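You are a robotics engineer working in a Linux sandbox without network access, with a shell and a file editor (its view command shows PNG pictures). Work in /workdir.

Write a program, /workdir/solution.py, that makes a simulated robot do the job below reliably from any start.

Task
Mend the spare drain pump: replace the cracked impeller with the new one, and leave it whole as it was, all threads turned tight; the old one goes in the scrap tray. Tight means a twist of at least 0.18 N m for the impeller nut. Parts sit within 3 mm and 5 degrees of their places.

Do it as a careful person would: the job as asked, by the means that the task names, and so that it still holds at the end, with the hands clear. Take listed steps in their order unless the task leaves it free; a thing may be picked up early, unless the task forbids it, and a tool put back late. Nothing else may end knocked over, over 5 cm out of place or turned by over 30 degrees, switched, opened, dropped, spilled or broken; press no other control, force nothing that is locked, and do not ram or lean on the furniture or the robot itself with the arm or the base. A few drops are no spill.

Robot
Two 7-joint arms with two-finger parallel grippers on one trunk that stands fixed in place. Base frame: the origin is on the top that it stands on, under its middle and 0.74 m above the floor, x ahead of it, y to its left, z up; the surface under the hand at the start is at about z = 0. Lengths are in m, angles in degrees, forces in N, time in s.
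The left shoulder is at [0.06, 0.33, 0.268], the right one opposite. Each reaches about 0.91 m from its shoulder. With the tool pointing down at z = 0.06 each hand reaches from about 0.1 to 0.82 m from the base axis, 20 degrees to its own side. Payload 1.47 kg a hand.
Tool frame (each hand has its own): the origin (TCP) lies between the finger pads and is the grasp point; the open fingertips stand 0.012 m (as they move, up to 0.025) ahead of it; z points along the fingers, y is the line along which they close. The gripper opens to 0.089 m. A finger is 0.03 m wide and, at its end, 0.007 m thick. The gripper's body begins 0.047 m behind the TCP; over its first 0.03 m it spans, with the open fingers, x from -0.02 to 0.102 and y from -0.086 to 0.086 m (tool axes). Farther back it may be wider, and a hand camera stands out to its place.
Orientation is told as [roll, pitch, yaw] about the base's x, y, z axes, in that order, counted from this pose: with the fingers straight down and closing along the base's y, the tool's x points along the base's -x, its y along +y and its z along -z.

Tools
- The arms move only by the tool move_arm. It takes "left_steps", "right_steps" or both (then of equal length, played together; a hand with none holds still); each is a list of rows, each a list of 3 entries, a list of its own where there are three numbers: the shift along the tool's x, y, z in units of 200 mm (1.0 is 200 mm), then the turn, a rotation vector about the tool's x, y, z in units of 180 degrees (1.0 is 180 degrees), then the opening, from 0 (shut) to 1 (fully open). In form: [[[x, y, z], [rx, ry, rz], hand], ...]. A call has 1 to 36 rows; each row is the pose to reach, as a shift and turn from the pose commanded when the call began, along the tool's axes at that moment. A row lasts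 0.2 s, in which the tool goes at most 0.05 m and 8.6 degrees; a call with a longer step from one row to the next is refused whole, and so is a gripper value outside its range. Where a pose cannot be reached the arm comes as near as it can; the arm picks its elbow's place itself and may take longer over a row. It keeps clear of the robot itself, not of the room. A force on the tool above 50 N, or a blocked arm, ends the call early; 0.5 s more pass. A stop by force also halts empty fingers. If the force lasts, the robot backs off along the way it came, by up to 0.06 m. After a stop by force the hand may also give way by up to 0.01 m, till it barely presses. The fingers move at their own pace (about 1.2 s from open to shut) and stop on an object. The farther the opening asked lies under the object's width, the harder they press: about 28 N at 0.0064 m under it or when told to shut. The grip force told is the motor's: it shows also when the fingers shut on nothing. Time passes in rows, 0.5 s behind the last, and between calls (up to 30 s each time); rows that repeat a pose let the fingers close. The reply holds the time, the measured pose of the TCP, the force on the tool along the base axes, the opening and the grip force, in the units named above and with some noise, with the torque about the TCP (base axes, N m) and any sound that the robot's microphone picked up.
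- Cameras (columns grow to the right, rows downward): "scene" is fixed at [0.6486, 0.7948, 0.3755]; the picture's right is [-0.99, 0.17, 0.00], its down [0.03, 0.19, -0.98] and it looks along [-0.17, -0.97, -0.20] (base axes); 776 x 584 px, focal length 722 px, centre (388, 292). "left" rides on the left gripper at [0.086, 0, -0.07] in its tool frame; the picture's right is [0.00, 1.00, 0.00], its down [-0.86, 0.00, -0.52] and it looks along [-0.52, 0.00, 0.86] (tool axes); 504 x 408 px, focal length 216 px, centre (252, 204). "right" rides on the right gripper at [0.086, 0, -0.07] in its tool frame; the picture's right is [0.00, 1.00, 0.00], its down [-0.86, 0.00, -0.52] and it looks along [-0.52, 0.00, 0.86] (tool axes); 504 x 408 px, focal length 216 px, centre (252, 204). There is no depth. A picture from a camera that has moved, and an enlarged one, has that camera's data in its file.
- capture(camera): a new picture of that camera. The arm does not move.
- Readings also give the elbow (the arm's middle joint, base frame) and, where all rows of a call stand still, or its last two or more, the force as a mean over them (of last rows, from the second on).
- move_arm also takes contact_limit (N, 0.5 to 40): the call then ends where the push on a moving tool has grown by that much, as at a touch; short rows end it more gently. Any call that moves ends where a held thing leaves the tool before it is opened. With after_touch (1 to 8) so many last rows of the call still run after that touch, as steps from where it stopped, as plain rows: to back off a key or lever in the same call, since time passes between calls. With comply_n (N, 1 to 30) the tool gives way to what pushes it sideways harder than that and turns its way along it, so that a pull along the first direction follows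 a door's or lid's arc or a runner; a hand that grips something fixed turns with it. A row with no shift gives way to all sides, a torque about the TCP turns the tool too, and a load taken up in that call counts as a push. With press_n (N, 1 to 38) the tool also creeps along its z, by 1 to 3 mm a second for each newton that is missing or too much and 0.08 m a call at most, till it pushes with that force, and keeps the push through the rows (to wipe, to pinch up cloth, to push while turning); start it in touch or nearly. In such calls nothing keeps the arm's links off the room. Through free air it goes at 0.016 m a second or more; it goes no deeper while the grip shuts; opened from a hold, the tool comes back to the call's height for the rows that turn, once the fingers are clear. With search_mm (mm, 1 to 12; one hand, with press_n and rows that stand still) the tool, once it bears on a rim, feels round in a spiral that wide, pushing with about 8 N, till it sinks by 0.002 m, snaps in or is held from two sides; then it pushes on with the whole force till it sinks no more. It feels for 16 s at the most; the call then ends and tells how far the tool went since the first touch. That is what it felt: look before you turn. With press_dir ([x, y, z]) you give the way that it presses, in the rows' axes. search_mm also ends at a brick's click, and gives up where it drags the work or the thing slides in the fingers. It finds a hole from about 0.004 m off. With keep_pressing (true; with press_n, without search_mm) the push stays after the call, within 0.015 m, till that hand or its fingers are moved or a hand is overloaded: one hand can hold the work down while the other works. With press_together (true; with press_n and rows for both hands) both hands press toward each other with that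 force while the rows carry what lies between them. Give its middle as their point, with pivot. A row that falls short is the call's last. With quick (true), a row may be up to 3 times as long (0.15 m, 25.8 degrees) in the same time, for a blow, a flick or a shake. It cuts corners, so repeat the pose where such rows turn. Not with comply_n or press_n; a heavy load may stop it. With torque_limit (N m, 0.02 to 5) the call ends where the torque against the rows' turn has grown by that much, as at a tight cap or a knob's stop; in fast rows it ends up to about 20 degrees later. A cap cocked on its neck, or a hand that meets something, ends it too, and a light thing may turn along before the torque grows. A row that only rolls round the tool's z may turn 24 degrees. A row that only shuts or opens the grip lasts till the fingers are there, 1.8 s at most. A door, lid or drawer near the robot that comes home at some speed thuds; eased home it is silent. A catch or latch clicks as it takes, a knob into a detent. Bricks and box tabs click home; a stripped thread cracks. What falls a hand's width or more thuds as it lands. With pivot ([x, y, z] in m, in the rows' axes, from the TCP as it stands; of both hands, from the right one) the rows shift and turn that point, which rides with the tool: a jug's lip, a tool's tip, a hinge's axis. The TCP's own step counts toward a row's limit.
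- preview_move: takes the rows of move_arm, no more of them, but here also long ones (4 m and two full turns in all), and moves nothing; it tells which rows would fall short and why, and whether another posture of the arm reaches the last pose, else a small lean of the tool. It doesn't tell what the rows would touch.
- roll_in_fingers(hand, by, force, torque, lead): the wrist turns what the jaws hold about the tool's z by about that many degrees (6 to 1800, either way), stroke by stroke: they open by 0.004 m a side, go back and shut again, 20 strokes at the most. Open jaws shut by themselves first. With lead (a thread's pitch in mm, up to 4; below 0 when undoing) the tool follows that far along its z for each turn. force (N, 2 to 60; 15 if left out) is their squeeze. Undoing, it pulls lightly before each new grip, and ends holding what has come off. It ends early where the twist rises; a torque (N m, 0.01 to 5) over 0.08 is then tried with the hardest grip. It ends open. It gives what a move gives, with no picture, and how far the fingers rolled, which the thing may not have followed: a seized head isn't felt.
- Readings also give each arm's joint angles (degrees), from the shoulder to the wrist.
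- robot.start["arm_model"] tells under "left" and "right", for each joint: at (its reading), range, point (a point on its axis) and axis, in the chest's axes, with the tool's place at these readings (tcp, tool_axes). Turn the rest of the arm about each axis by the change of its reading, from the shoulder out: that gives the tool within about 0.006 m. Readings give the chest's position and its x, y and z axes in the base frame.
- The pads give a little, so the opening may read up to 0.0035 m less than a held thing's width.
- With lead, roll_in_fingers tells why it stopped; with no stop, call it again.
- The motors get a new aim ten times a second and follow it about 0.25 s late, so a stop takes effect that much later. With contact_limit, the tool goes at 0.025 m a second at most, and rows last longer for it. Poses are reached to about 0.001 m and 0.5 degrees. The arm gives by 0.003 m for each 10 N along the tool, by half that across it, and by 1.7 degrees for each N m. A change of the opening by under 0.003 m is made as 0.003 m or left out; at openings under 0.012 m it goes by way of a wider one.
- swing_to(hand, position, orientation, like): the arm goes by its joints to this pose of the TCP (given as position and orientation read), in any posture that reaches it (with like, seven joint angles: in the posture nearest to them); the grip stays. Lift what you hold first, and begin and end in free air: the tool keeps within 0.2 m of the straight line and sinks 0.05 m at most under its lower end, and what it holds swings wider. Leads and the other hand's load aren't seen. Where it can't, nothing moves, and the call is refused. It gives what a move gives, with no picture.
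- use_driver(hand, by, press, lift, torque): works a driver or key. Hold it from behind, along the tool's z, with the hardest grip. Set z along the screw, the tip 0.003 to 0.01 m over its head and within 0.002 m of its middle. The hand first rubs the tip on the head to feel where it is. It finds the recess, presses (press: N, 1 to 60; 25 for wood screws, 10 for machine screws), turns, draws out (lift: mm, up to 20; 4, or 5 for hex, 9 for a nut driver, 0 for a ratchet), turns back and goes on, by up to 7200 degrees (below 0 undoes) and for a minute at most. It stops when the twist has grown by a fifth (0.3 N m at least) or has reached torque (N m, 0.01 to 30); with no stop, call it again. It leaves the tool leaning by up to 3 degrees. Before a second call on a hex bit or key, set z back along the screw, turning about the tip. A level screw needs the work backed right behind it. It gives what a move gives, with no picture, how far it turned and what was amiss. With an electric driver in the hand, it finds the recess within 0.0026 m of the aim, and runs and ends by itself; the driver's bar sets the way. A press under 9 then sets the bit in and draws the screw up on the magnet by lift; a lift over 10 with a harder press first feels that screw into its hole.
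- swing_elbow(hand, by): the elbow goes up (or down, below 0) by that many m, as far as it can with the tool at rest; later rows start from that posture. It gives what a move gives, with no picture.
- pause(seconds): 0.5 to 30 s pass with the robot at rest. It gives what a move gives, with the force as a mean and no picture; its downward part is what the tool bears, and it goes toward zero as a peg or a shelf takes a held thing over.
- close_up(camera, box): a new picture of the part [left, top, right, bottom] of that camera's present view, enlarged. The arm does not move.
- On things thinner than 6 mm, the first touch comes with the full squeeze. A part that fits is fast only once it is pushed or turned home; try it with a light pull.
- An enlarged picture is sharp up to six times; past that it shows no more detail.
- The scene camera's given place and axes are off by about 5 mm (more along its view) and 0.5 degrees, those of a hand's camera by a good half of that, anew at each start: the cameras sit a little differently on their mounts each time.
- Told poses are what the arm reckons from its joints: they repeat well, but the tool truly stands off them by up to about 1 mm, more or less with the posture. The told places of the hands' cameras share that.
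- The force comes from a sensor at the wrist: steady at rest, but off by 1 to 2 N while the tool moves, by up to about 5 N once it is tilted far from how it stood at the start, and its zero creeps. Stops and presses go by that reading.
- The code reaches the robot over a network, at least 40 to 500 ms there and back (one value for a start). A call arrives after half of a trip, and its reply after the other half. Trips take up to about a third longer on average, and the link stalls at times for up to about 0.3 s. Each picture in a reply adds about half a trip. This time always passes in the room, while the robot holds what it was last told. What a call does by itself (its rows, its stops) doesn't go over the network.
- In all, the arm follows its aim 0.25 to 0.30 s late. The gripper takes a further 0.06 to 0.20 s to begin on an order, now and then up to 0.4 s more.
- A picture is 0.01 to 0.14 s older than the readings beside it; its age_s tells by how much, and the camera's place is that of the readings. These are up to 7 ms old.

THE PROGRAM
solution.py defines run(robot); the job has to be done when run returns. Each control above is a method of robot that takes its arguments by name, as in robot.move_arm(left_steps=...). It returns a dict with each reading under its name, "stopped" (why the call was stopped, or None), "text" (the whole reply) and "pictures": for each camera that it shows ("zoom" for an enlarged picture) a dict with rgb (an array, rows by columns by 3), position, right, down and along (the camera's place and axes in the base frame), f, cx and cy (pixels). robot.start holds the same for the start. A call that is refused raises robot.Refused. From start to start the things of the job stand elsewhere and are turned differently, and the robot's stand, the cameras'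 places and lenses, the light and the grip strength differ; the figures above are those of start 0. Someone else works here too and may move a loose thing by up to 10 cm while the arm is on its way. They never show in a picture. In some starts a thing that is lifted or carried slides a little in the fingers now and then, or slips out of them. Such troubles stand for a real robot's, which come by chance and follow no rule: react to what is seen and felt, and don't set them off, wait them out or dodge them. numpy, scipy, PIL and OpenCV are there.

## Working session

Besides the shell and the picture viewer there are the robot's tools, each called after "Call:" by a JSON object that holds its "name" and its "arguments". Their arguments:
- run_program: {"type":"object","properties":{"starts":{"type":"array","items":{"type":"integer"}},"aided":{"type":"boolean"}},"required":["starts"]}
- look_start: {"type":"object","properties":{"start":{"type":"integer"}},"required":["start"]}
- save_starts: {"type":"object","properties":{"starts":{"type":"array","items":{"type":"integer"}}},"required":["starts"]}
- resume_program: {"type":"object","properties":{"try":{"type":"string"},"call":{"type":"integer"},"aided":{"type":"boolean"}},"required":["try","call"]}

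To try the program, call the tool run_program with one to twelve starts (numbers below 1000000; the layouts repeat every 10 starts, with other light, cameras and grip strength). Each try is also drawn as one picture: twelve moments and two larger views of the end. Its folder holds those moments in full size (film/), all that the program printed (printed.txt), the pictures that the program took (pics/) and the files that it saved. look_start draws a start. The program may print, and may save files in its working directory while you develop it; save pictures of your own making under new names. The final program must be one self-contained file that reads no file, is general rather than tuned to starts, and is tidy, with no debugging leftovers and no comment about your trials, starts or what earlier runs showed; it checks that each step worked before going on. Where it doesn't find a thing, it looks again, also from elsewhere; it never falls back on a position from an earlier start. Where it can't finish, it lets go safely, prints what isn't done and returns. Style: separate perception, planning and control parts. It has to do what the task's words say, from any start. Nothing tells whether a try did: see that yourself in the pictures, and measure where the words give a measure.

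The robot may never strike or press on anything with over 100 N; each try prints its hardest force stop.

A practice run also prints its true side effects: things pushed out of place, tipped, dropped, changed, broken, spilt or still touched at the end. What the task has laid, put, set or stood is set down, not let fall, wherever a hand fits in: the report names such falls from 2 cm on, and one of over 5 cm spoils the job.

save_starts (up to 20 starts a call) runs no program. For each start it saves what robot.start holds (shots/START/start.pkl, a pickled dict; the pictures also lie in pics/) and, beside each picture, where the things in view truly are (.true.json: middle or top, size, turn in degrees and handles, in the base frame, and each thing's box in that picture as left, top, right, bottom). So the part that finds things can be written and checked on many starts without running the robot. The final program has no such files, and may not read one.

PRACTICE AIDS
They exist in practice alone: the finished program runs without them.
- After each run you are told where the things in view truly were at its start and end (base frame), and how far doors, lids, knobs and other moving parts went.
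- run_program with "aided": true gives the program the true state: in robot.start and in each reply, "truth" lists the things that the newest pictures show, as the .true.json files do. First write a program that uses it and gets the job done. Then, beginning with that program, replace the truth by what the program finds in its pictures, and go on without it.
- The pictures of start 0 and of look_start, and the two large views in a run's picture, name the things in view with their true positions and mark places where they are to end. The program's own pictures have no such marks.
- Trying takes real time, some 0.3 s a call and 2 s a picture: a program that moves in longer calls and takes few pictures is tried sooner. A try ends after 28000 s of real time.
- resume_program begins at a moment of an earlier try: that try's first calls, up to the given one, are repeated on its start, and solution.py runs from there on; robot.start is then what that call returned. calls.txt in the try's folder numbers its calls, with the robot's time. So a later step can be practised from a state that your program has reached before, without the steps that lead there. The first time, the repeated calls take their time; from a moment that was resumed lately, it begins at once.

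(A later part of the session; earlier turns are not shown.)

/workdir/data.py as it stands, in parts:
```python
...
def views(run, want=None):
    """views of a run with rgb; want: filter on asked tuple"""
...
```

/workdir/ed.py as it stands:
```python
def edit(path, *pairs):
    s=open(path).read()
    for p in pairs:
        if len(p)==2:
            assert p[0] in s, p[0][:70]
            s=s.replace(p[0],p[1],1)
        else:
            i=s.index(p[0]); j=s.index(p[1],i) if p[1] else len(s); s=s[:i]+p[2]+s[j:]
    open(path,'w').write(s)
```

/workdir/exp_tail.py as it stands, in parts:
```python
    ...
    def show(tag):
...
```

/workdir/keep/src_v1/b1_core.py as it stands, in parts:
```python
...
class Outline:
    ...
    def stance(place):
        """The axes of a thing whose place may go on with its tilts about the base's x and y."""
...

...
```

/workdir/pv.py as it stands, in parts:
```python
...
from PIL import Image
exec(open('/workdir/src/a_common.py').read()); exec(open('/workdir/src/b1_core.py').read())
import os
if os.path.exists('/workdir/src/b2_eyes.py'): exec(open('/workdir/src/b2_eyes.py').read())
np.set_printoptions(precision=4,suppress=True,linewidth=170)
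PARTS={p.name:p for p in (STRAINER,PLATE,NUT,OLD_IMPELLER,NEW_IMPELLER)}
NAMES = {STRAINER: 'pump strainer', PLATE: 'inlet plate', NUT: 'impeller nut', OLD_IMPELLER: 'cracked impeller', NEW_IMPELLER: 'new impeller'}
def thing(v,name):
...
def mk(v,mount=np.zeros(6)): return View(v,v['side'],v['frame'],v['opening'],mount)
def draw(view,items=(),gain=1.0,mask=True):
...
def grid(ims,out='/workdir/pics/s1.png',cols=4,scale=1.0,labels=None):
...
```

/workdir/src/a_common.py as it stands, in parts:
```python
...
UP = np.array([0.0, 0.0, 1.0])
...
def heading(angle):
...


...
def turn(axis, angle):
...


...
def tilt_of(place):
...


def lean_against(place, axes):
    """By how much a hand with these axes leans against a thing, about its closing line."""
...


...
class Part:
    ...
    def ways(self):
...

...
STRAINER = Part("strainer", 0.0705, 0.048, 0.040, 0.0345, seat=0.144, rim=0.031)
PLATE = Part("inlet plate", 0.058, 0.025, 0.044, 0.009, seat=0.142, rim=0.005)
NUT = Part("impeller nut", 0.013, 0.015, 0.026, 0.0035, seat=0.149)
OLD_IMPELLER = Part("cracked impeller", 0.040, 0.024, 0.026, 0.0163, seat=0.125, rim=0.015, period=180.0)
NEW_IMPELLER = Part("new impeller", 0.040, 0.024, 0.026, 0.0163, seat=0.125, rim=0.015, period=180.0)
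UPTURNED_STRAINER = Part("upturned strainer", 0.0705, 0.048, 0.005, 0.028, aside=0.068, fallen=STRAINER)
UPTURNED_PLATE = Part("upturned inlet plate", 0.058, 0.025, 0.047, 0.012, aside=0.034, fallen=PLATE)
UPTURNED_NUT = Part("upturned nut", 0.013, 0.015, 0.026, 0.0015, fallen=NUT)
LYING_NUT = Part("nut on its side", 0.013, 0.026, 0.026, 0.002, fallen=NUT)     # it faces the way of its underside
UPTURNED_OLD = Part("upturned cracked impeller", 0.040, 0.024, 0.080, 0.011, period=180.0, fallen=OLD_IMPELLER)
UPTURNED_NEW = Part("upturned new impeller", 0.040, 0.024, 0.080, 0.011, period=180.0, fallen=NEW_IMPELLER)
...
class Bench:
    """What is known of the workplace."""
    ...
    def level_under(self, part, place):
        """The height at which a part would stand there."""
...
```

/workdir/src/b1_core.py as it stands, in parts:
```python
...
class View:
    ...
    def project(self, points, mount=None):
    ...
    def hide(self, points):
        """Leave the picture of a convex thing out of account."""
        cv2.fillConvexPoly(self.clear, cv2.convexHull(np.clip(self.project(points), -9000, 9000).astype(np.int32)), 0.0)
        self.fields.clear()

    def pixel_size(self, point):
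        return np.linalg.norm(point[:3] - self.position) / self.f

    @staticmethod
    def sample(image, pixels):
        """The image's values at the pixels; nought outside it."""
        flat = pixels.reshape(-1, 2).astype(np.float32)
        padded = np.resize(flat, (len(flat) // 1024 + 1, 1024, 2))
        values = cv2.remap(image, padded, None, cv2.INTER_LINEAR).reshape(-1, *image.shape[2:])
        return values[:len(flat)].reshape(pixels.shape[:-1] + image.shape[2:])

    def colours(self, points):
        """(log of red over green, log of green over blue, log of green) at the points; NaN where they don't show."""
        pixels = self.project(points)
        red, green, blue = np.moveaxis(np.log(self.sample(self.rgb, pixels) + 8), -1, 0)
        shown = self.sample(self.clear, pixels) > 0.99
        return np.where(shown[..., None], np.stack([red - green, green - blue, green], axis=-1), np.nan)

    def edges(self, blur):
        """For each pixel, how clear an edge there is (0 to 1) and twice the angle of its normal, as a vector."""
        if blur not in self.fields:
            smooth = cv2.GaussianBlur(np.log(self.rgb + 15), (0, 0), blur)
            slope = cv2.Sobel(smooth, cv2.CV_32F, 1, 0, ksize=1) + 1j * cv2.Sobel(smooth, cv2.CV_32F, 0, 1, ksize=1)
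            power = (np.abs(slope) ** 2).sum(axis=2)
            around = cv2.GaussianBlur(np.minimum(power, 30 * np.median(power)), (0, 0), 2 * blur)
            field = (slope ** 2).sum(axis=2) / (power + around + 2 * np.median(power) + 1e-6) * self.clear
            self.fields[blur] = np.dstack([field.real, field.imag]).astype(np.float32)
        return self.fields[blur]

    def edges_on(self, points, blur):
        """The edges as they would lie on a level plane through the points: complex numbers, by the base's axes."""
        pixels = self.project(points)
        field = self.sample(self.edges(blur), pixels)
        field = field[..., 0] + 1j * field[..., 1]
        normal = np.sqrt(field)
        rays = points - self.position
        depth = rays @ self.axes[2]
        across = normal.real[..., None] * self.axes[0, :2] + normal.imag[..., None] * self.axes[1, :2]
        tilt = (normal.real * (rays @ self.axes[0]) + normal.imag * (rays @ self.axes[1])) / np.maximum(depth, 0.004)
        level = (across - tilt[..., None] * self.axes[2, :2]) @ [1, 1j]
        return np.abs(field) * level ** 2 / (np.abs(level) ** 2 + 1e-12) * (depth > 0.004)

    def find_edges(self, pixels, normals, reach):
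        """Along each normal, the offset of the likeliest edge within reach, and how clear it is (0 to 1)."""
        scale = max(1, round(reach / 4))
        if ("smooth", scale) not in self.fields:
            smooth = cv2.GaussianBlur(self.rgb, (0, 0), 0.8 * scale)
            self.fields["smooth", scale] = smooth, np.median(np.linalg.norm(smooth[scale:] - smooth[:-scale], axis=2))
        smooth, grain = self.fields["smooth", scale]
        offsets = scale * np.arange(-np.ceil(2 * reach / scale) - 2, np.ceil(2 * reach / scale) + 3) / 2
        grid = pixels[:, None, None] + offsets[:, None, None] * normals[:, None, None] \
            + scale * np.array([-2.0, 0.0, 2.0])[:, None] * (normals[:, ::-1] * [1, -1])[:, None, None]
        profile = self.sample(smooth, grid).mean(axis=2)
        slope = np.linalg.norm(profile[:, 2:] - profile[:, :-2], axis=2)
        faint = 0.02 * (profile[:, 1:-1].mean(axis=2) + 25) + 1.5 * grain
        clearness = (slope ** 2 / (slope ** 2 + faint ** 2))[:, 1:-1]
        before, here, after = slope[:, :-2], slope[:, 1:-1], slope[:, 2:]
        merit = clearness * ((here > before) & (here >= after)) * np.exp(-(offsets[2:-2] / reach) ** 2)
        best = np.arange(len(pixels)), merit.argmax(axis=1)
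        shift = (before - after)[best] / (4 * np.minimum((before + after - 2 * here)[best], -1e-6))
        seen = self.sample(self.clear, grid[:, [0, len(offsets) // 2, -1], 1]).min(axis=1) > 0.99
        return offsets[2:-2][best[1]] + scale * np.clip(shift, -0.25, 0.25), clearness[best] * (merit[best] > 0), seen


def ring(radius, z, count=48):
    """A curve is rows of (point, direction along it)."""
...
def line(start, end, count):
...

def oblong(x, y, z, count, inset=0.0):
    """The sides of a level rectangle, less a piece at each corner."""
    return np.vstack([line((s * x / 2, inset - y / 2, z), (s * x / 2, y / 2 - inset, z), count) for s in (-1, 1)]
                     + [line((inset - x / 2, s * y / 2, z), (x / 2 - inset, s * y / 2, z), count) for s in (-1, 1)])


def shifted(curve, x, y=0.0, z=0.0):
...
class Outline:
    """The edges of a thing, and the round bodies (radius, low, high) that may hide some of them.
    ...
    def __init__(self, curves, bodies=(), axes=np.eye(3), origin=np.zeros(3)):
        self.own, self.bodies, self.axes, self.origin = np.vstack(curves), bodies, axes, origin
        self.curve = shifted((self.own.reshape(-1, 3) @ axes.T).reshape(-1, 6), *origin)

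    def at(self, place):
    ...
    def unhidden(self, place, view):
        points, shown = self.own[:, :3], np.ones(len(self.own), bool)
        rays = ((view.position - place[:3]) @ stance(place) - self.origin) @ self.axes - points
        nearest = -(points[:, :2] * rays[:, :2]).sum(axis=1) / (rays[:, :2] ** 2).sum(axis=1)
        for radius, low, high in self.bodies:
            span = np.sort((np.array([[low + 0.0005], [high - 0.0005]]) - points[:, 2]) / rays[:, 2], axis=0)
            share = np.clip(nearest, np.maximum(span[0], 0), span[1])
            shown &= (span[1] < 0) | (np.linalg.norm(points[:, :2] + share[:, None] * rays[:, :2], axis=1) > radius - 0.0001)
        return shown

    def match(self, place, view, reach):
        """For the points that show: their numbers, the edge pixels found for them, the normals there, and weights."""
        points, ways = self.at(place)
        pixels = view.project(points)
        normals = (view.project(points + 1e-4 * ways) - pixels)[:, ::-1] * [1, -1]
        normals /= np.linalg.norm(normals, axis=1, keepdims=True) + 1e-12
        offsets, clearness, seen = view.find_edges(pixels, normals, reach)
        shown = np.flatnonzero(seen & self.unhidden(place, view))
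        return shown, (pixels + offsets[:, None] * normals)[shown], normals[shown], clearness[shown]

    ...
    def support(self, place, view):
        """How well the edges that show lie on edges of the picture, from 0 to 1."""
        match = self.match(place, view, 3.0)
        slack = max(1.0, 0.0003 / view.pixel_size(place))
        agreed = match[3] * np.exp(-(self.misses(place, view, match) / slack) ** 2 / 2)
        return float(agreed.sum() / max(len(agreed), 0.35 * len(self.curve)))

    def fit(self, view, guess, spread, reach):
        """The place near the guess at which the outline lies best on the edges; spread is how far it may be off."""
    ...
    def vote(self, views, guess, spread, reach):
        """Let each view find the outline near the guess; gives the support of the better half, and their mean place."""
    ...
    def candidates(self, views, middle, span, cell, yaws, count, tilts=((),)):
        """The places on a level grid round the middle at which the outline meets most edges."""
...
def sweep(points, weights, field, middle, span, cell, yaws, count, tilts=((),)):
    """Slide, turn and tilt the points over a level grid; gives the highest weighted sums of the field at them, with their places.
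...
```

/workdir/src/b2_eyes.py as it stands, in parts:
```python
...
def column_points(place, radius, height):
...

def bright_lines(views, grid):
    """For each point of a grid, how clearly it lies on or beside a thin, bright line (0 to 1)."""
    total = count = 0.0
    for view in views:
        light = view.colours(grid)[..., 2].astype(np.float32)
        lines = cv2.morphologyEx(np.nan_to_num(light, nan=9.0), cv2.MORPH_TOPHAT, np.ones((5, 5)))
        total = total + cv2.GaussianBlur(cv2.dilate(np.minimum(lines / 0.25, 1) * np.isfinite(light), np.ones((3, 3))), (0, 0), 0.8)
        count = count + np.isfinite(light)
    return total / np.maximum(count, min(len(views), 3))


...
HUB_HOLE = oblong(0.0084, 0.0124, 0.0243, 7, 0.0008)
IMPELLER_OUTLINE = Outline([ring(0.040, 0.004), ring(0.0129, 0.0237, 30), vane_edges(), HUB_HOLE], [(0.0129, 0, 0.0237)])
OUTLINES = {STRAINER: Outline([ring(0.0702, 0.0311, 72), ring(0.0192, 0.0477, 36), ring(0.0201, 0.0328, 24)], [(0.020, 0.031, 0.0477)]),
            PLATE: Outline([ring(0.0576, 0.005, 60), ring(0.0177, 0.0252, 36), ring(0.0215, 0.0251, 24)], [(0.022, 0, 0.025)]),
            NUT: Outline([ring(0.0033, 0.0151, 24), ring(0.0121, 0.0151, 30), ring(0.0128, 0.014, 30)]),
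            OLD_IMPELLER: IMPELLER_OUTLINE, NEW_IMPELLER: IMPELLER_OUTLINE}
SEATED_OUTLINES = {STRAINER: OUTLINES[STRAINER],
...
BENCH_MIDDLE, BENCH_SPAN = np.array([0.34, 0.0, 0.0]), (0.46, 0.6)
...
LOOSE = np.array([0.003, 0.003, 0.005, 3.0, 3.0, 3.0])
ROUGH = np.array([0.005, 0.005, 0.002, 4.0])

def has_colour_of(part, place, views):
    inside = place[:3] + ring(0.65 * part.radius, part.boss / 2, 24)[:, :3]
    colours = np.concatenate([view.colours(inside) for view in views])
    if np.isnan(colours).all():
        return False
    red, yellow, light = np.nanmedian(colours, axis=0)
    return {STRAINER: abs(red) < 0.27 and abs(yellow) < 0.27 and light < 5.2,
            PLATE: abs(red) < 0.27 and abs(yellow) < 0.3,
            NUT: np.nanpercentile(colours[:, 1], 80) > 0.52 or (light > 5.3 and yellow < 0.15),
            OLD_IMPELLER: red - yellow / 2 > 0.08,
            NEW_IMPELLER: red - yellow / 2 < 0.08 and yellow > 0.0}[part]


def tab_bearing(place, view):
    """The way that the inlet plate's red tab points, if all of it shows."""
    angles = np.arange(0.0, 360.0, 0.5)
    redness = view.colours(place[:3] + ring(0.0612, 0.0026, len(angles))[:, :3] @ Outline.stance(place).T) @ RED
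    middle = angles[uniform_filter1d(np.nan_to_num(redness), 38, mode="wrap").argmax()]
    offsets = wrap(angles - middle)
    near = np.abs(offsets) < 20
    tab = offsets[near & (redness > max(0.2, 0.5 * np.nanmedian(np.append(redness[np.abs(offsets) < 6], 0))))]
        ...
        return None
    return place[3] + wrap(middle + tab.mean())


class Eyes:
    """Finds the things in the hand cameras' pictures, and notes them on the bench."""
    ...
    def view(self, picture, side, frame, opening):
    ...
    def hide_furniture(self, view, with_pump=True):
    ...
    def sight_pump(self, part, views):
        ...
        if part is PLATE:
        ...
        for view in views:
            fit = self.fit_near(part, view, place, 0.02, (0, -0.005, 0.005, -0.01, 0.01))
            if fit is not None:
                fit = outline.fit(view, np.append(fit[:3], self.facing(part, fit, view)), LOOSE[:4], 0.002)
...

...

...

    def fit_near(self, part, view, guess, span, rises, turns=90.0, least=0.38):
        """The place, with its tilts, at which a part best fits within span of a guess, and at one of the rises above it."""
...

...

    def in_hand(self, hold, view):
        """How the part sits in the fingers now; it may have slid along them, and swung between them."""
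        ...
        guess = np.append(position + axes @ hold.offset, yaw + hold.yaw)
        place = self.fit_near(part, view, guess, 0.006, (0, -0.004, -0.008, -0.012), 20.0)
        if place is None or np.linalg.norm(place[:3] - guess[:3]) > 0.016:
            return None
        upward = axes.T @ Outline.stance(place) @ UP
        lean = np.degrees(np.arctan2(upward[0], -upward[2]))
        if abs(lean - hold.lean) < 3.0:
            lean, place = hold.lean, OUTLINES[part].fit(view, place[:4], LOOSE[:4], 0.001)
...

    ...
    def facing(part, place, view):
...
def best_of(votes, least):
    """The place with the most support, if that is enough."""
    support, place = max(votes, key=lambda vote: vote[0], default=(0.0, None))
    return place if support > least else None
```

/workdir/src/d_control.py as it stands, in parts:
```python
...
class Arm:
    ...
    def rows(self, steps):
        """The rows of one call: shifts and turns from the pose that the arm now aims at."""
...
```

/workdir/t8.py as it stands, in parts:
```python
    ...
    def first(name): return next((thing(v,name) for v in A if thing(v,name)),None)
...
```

View /workdir/pics/s1.png

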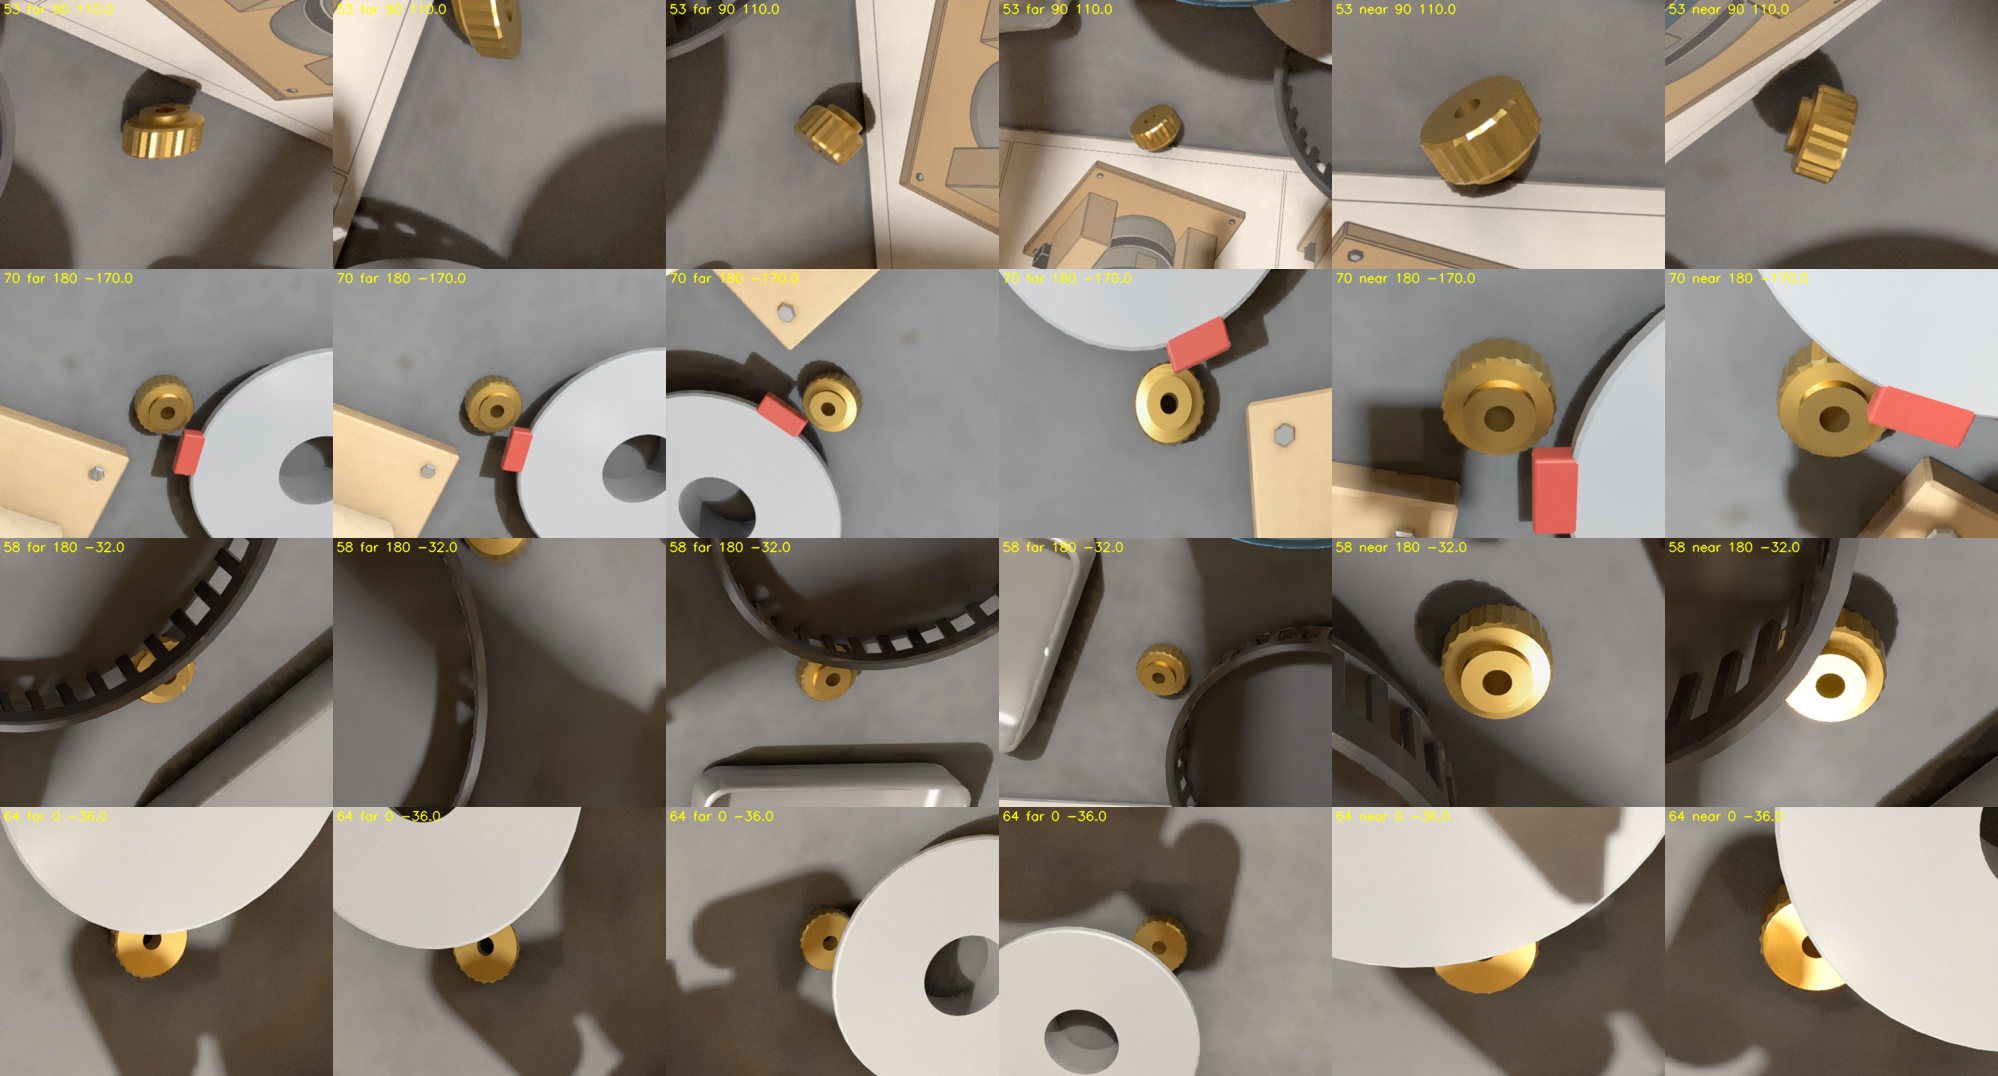

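```bash
cd /workdir; cat > e2.py <<'EOF'
from ed import edit
edit('src/b1_core.py',
('def oblong(', '''def flank(radius, low, high):
    """Lines along a cylinder; those that a camera grazes show as its sides."""
    return np.vstack([line((*(radius * heading(a)), low), (*(radius * heading(a)), high), 6) for a in range(0, 360, 12)])


def oblong('''),
('''        self.curve = shifted((self.own''', '''        self.on_flank = self.own[:, 5] > 0.9
        self.curve = shifted((self.own'''),
('''        points, shown = self.own[:, :3], np.ones(len(self.own), bool)
''', '''        points = self.own[:, :3]
'''),
('''        for radius, low, high in self.bodies:
''', '''        shown = ~self.on_flank | (np.abs(nearest) * np.linalg.norm(rays[:, :2], axis=1) < 0.105 * np.linalg.norm(points[:, :2], axis=1))
        for radius, low, high in self.bodies:
'''),
('0.35 * len(self.curve)', '0.35 * np.sum(~self.on_flank)'),
)
edit('src/b2_eyes.py',
('''            OLD_IMPELLER: IMPELLER_OUTLINE, NEW_IMPELLER: IMPELLER_OUTLINE}''',
'''            OLD_IMPELLER: IMPELLER_OUTLINE, NEW_IMPELLER: IMPELLER_OUTLINE,
            UPTURNED_STRAINER: Outline([ring(0.0702, 0.048, 60), ring(0.0665, 0.048, 60), ring(0.0702, 0.017, 36)], [(0.0702, 0.017, 0.048)]),
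            UPTURNED_PLATE: Outline([ring(0.0576, 0.025, 60), ring(0.0177, 0.025, 48), ring(0.0576, 0.020, 36)], [(0.0576, 0.020, 0.025)]),
            UPTURNED_NUT: Outline([ring(0.0033, 0.015, 24), ring(0.008, 0.015, 30), ring(0.0126, 0.0105, 30), ring(0.0126, 0.001, 24)], [(0.0126, 0.001, 0.0105)]),
            LYING_NUT: Outline([ring(0.0033, 0, 12), ring(0.008, 0, 24), ring(0.0126, 0.0045, 36), ring(0.0126, 0.0145, 36), ring(0.0033, 0.015, 12),
                                flank(0.0126, 0.005, 0.014)], [(0.008, 0, 0.0045), (0.0126, 0.0045, 0.0145)], turn("y", -90), [0.0095, 0, 0.013]),
            UPTURNED_OLD: DISC_OUTLINE, UPTURNED_NEW: DISC_OUTLINE}'''),
('OUTLINES = {STRAINER', 'DISC_OUTLINE = Outline([ring(0.040, 0.024), ring(0.040, 0.020, 30), HUB_HOLE], [(0.040, 0.020, 0.024)])\nOUTLINES = {STRAINER'),
('''ROUGH = np''', '''LEVEL = [(0.0, 0.0)]
LEANING = [tuple(tilt * heading(angle)) for tilt, step in ((13, 60), (26, 30)) for angle in range(0, 360, step)]
CERTAIN = 0.65
ROUGH = np'''),
('''    inside = place[:3] + ring(0.65 * part.radius, part.boss / 2, 24)[:, :3]
''', '''    inside = place[:3] + ring(0.65 * part.radius, part.height / 2 if part.fallen else part.boss / 2, 24)[:, :3] @ stance(place).T
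'''),
('yellow > 0.0}[part]', 'yellow > 0.0}[part.upright]'),
('Outline.stance(place).T', 'stance(place).T'),
('def bright_lines', '''def yellow_spots(view, middle, span, cell, count):
    """The places round the middle at which something as small as the nut is yellower than what shows round it."""
    def yellowness(points):
        return np.clip(np.nan_to_num(view.colours(points)[..., 1]), 0.3, 0.75)

    points = np.vstack([ring(radius, 0.011, 12)[:, :3] for radius in (0.004, 0.010, 0.02, 0.025)])
    return sweep(points, np.repeat([1.0, -1.0], 24) / 24, yellowness, middle, span, cell, [0.0], count)


def bright_lines'''),
('''            fit = self.fit_near(part, view, place, 0.02, (0, -0.005, 0.005, -0.01, 0.01))
''', '''            fit = best_of(self.fits_near(part, view, place, 0.02, (0, -0.005, 0.005, -0.01, 0.01)), 0.38)
'''),
('    def fit_near(', '    def in_hand(', '''    @staticmethod
    def fits_near(part, view, guess, span, rises, turns=90.0, tilts=LEVEL):
        """(support, place with its tilts) for a part within span of a guess, and at one of the rises above it."""
        outline, fits = OUTLINES[part], []
        yaws = guess[3] + (np.zeros(1) if part.period == 360 else np.arange(-turns, turns, 4.0 if tilts is LEVEL else 10.0))
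        cell = max(part.radius / 50, 0.0005, 1.2 * view.pixel_size(guess))
        for rise in rises:
            middle, reach = guess[:3] + UP * rise, part.radius / 15
            if part is LYING_NUT:
                starts, reach = [np.append(spot[:3], [yaw, 0, 0]) for _, spot in yellow_spots(view, middle, span, 0.001, 1) for yaw in range(0, 360, 20)], 0.003
            else:
                starts = outline.candidates([view], middle, span, cell, yaws, 2, tilts)
            for place in starts:
                place = outline.fit(view, place, LOOSE * [1, 1, 1, 4, 0, 0] if part is LYING_NUT else LOOSE, reach)
                fits.append((outline.support(place, view) * has_colour_of(part, place, [view]), place))
            if best_of(fits, CERTAIN) is not None:
                break
        return fits

    def suspects(self, part, view):
        """Where in a whole view a part may lie, in the pump or round it; the likeliest first."""
        def votes(middle, span, count):
            if part is NUT:
                return [(3 * score, place) for score, place in yellow_spots(view, middle, span, 0.004, count) if score > 0.04]
            found = []
            for way in part.ways:
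                yaws = np.zeros(1) if way.period == 360 or way.fallen else np.arange(0.0, 60.0, 10.0)
                for place in OUTLINES[way].candidates([view], middle, span, 0.003, yaws, count, LEVEL):
                    support, place = OUTLINES[way].vote([view], place, np.append(ROUGH, [5.0, 5.0]), 0.007)
                    if support > 0.25 and has_colour_of(way, place, [view]):
                        found.append((support, place))
            return found

        found = [vote for rise in (0.0, 0.015) for vote in votes(self.bench.pump[:3] + UP * (part.seat + rise), 0.05, 1)]
        self.hide_furniture(view)
        for other, place in self.bench.places.items():
            view.hide(column_points(place, other.radius, other.height / 2))
        found += votes(BENCH_MIDDLE + UP * 0.003, BENCH_SPAN, 12)
        places = []
        for _, place in sorted(found, key=lambda vote: -vote[0]):
            if all(np.linalg.norm(place[:3] - other[:3]) > 0.012 for other in places):
                places.append(place[:4])
        return places

    def measure(self, ways, view, guess):
        """From a close-up: in which of the ways a part stands near a guess, and its exact place. None if it doesn't show."""
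        fits = []
        for tilts, rises in ((LEVEL, (0, 0.006, -0.006, 0.012, 0.018, 0.025)), (LEANING, (0.008, 0.018, 0.028, -0.002))):
            for way in ways:
                if best_of(fits, CERTAIN if tilts is LEANING else 1.0) is None and not (way is LYING_NUT and tilts is LEANING):
                    fits += [(support, (way, place)) for support, place in self.fits_near(way, view, guess, 0.018, rises, tilts=tilts)]
        if best_of(fits, 0.5) is None:
            return None
        part, place = best_of(fits, 0.5)
        sight, level = place[:3] - view.position, self.bench.level_under(part, place)
        if abs(place[2] - level) < 0.023 * np.linalg.norm(sight) and tilt_of(place) < 4.0:
            place = np.append(place[:3] + sight * (level - place[2]) / sight[2], place[3])
            place = OUTLINES[part].fit(view, place, ROUGH * [1, 1, 0, 1], 0.001)
        place[3] = self.facing(part, place, view)
        return part, place

'''),
('''        place = self.fit_near(part, view, guess, 0.006, (0, -0.004, -0.008, -0.012), 20.0)
''', '''        place = best_of(self.fits_near(part, view, guess, 0.006, (0, -0.004, -0.008, -0.012), 20.0), 0.38)
'''),
('''        upward = axes.T @ Outline.stance(place) @ UP
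        lean = np.degrees(np.arctan2(upward[0], -upward[2]))
''', '''        lean = lean_against(place, axes)
'''),
('''    """The place with the most support, if that is enough."""
    support, place = max(votes, key=lambda vote: vote[0], default=(0.0, None))
    return place if support > least else None''', '''    """What has the most support, if that is enough."""
    support, choice = max(votes, key=lambda vote: vote[0], default=(0.0, None))
    return choice if support > least else None'''),
)
EOF
python3 e2.py
cat > t20.py <<'EOF'
# identify on drop close-ups
from pv import *
import sys,glob,pickle,time
import pv
bad=[]; rng=np.random.default_rng(0)
def kind(t,part):
    if t['tilt']<45: return part
    if t['tilt']>135: return part.ways[1]
    return LYING_NUT if part is NUT else None
SUP={}
_f=Eyes.fits_near
def spy(part,*a,**k):
    f=_f(part,*a,**k); SUP[part]=max([SUP.get(part,0)]+[x[0] for x in f]); return f
Eyes.fits_near=staticmethod(spy)
names=sys.argv[2:]
for r in sorted(glob.glob('runs/02[67]*'))[int(sys.argv[1])::2]:
    r=os.path.basename(r); V=data.views(r); bench=None
    for v in V:
        if 'bench' in v: bench=Bench(**pickle.loads(v['bench']))
        a=v['asked'][0] if v['asked'] else ('',)
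        if a[0] not in ('near','far') or not any(n in a[1] for n in names): continue
        part=PARTS[a[1]]; t=thing(v,NAMES[part])
        if not t or t['centre'][2]<0.003: continue
        way=kind(t,part); e=Eyes(bench); view=mk(v,v['mount']); c=np.array(t['centre'])
        vis=np.isfinite(view.colours(c+ring(part.radius,0,12)[:,:3])[:,0]).mean()
        if vis<0.6: continue
        lvl=bench.level_under(part,c); g=np.array([*c[:2]+rng.uniform(-.008,.008,2),lvl,0])
        SUP.clear(); t0=time.time(); f=e.measure(part.ways,view,g)
        s=' '.join(f'{SUP.get(w,0):.2f}' for w in part.ways)
        if f is None: ok=False; txt='None'
        else:
            w,p=f; m=p[:3]+stance(p)[:,2]*w.height/2; err=(m-c)*1000; tt=min(t['tilt'],abs(180-t['tilt'])) if way is not LYING_NUT else 0
            ok=w is way and np.abs(err).max()<(7 if part is PLATE else 4)+4*(a[0]=='far') and abs(tilt_of(p)-tt)<7; txt=f"{w.name[:12]} err {np.round(err)} tilt {tilt_of(p):.0f} yaw {p[3]:.0f}"
        if not ok or t['tilt']>5: print(r[-2:],a[0],part.name[:9],t['tilt'],'OK ' if ok else 'BAD',txt,'|',s,f'{time.time()-t0:.1f}s',flush=True)
        if not ok: bad.append((draw(view,[(OUTLINES[f[0]],f[1],(0,255,0))] if f else []),f"{r[-2:]} {a[0]} {t['tilt']} {s}"))
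if bad: grid([b[0] for b in bad[:18]],out=f'pics/s{sys.argv[1]}.png',cols=6,scale=0.66,labels=[b[1] for b in bad[:18]])
EOF
export OMP_NUM_THREADS=1; (python3 t20.py 0 nut > o0.txt 2>&1 &  python3 t20.py 1 nut > o1.txt 2>&1; wait); cat o0.txt o1.txt
```

```text
51 far impeller  90 OK  nut on its s err [-1. -2.  0.] tilt 0 yaw 55 | 0.49 0.41 0.75 0.9s
51 far impeller  90 OK  nut on its s err [-1. -3. -0.] tilt 0 yaw 56 | 0.46 0.44 0.55 3.0s
51 far impeller  90 BAD None | 0.46 0.47 0.46 2.9s
51 far impeller  90 BAD None | 0.46 0.43 0.38 3.1s
51 near impeller  90 BAD None | 0.49 0.49 0.40 3.0s
51 near impeller  90 BAD nut on its s err [ 2. -6. 13.] tilt 0 yaw 55 | 0.54 0.48 0.64 3.1s
56 far impeller  0 BAD impeller nut err [ -1.  -5. -10.] tilt 3 yaw -0 | 0.77 0.43 0.42 1.8s
56 far impeller  0 BAD impeller nut err [-1. -1. -9.] tilt 1 yaw -0 | 0.65 0.49 0.38 1.9s
58 far impeller  180 OK  upturned nut err [-0. -1. -1.] tilt 0 yaw -0 | 0.39 0.52 0.25 3.2s
58 far impeller  180 OK  upturned nut err [ 0. -1. -1.] tilt 0 yaw -0 | 0.55 0.71 0.35 1.9s
58 far impeller  180 OK  upturned nut err [ 0. -1. -1.] tilt 0 yaw 0 | 0.64 0.82 0.41 1.8s
58 near impeller  180 OK  upturned nut err [-1. -0. -1.] tilt 0 yaw -0 | 0.69 0.92 0.52 1.5s
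58 near impeller  180 OK  upturned nut err [-1. -0. -1.] tilt 0 yaw -0 | 0.54 0.68 0.35 1.6s
64 near impeller  0 BAD None | 0.39 0.31 0.28 2.9s
60 far impeller  171 BAD upturned nut err [-1.  4.  9.] tilt 0 yaw 0 | 0.57 0.69 0.47 1.8s
60 far impeller  171 OK  upturned nut err [1. 1. 4.] tilt 10 yaw 0 | 0.57 0.79 0.46 3.1s
60 far impeller  171 BAD upturned nut err [-5.  2.  9.] tilt 0 yaw -0 | 0.69 0.69 0.48 1.7s
60 far impeller  171 BAD upturned nut err [-3. -3.  9.] tilt 0 yaw 0 | 0.56 0.70 0.45 1.9s
60 near impeller  171 OK  upturned nut err [2. 0. 4.] tilt 10 yaw -0 | 0.58 0.77 0.45 3.1s
60 near impeller  171 OK  upturned nut err [-1.  1.  3.] tilt 3 yaw -0 | 0.57 0.68 0.44 1.8s
53 far impeller  90 BAD None | 0.37 0.44 0.37 3.1s
53 far impeller  90 BAD None | 0.44 0.40 0.41 3.1s
53 far impeller  90 BAD impeller nut err [ 5. -3. -8.] tilt 12 yaw 0 | 0.53 0.47 0.52 3.1s
53 near impeller  90 BAD impeller nut err [-5. -1.  9.] tilt 26 yaw -0 | 0.50 0.49 0.46 3.1s
53 near impeller  90 OK  nut on its s err [-2. -0.  0.] tilt 0 yaw 22 | 0.43 0.46 0.61 3.4s
70 far impeller  180 OK  upturned nut err [-2.  1. -1.] tilt 0 yaw -0 | 0.63 0.86 0.51 1.8s
70 far impeller  180 OK  upturned nut err [-1.  0. -1.] tilt 0 yaw -0 | 0.60 0.85 0.49 1.6s
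70 far impeller  180 OK  upturned nut err [-1.  1. -1.] tilt 0 yaw 0 | 0.61 0.78 0.49 1.5s
70 far impeller  180 OK  upturned nut err [-1.  1. -1.] tilt 0 yaw -0 | 0.78 0.83 0.40 1.3s
70 near impeller  180 OK  upturned nut err [-0.  0. -1.] tilt 0 yaw -0 | 0.65 0.87 0.49 1.5s
70 near impeller  180 OK  upturned nut err [-1. -0. -1.] tilt 0 yaw -0 | 0.51 0.69 0.42 1.5s
```

```bash
cd /workdir; cat > t21.py <<'EOF'
from pv import *
import pickle
ims=[];L=[]
for r in ['026_start51','027_start53']:
    for v in data.views(r,lambda a:a[0] in('near','far') and a[1]=='impeller nut'):
        t=thing(v,'impeller nut'); view=mk(v,v['mount']); g=np.array([*t['centre'][:2],0,0.])
        f=Eyes.fits_near(LYING_NUT,view,g,0.018,(0,)); s,p=max(f,key=lambda x:x[0])
        c=view.project(g[:3]+UP*0.013).astype(int); h=int(0.022/view.pixel_size(g))
        im=draw(view,[(OUTLINES[LYING_NUT],p,(0,255,0))]); im=np.pad(im,((200,200),(200,200),(0,0)))[max(c[1]+200-h,0):c[1]+200+h,max(c[0]+200-h,0):c[0]+200+h]
        ims.append(cv2.resize(im,(330,330))); L.append(f"{s:.2f} {p[:4].round(3)}"); print(t['centre'],t['yaw'],L[-1])
grid(ims,cols=6,labels=L)
EOF
python3 t21.py
```

```text
[0.243, 0.121, 0.013] -35.0 0.35 [ 0.24   0.116 -0.001 81.367]
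[0.243, 0.121, 0.013] -35.0 0.45 [ 0.24   0.119 -0.001 57.907]
[0.243, 0.121, 0.013] -35.0 0.41 [  0.245   0.114   0.002 178.911]
[0.243, 0.121, 0.013] -35.0 0.40 [  0.252   0.12   -0.    323.381]
[0.243, 0.121, 0.013] -35.0 0.40 [ 0.244  0.118 -0.002 53.809]
[0.243, 0.121, 0.013] -35.0 0.52 [ 0.241  0.118 -0.    57.289]
[0.34, 0.002, 0.013] 110.0 0.34 [ 0.339 -0.004 -0.001 22.138]
[0.34, 0.002, 0.013] 110.0 0.25 [  0.339   0.008   0.001 259.76 ]
[0.34, 0.002, 0.013] 110.0 0.40 [  0.346   0.      0.    258.453]
[0.34, 0.002, 0.013] 110.0 0.52 [  0.342   0.      0.    304.109]
[0.34, 0.002, 0.013] 110.0 0.47 [  0.344  -0.001  -0.001 120.762]
[0.34, 0.002, 0.013] 110.0 0.67 [ 0.339  0.001  0.002 21.656]
```

View /workdir/pics/s1.png

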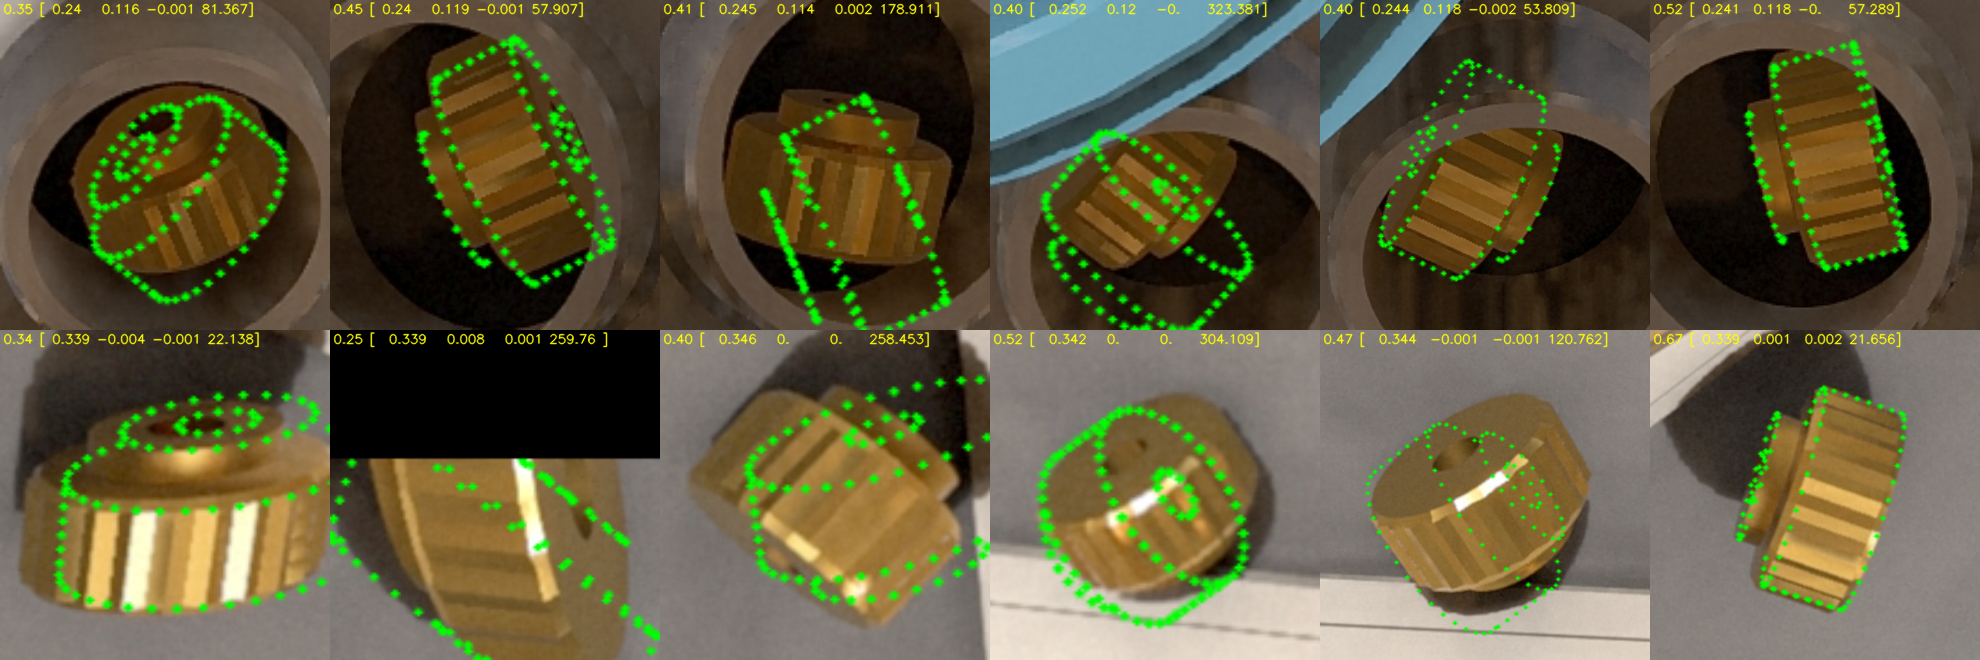

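```bash
cd /workdir; cat > e2.py <<'EOF'
from ed import edit
edit('src/b1_core.py',
('''    def match(self''', '''    def cast(self, place, view):
        """The edges that show at a place, cast along the lines of sight on a level plane through their middle."""
        points, ways = (rows[self.unhidden(place, view)] for rows in self.at(place))
        rays = np.array([points, points + 1e-4 * ways]) - view.position
        flat, ahead = view.position + rays * rays[0, :, 2].mean() / rays[..., 2:]
        return Outline([np.hstack([flat - place[:3], (ahead - flat) / np.linalg.norm(ahead - flat, axis=1, keepdims=True)])])

    def match(self'''))
edit('src/b2_eyes.py',
('            middle, reach = guess', '                fits.append', '''            middle = guess[:3] + UP * rise
            if part is LYING_NUT:
                starts = [place + [0, 0, 0, yaw, 0, 0] for yaw in range(0, 360, 12)
                          for place in outline.cast(np.append(middle, yaw), view).candidates([view], middle, span, cell, [0.0], 1, LEVEL)]
            else:
                starts = outline.candidates([view], middle, span, cell, yaws, 2, tilts)
            for place in starts:
                place = outline.fit(view, place, LOOSE * [1, 1, 1, 2, 0, 0] if part is LYING_NUT else LOOSE, part.radius / 15)
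'''))
EOF
python3 e2.py; python3 t21.py
```

```text
[0.243, 0.121, 0.013] -35.0 0.72 [ 0.243  0.119  0.002 55.161]
[0.243, 0.121, 0.013] -35.0 0.54 [ 0.242  0.118  0.002 57.66 ]
[0.243, 0.121, 0.013] -35.0 0.54 [ 0.243  0.118  0.    50.108]
[0.243, 0.121, 0.013] -35.0 0.55 [ 0.242  0.118  0.    56.891]
[0.243, 0.121, 0.013] -35.0 0.45 [  0.259   0.116  -0.001 311.736]
[0.243, 0.121, 0.013] -35.0 0.50 [  0.242   0.118   0.001 239.584]
[0.34, 0.002, 0.013] 110.0 0.66 [ 0.338  0.     0.    20.824]
[0.34, 0.002, 0.013] 110.0 0.60 [ 0.338  0.001  0.001 20.959]
[0.34, 0.002, 0.013] 110.0 0.46 [  0.343   0.007  -0.    291.142]
[0.34, 0.002, 0.013] 110.0 0.69 [ 0.338  0.001  0.001 16.121]
[0.34, 0.002, 0.013] 110.0 0.66 [ 0.337  0.002  0.003 20.905]
[0.34, 0.002, 0.013] 110.0 0.63 [ 0.338  0.001 -0.    22.627]
```

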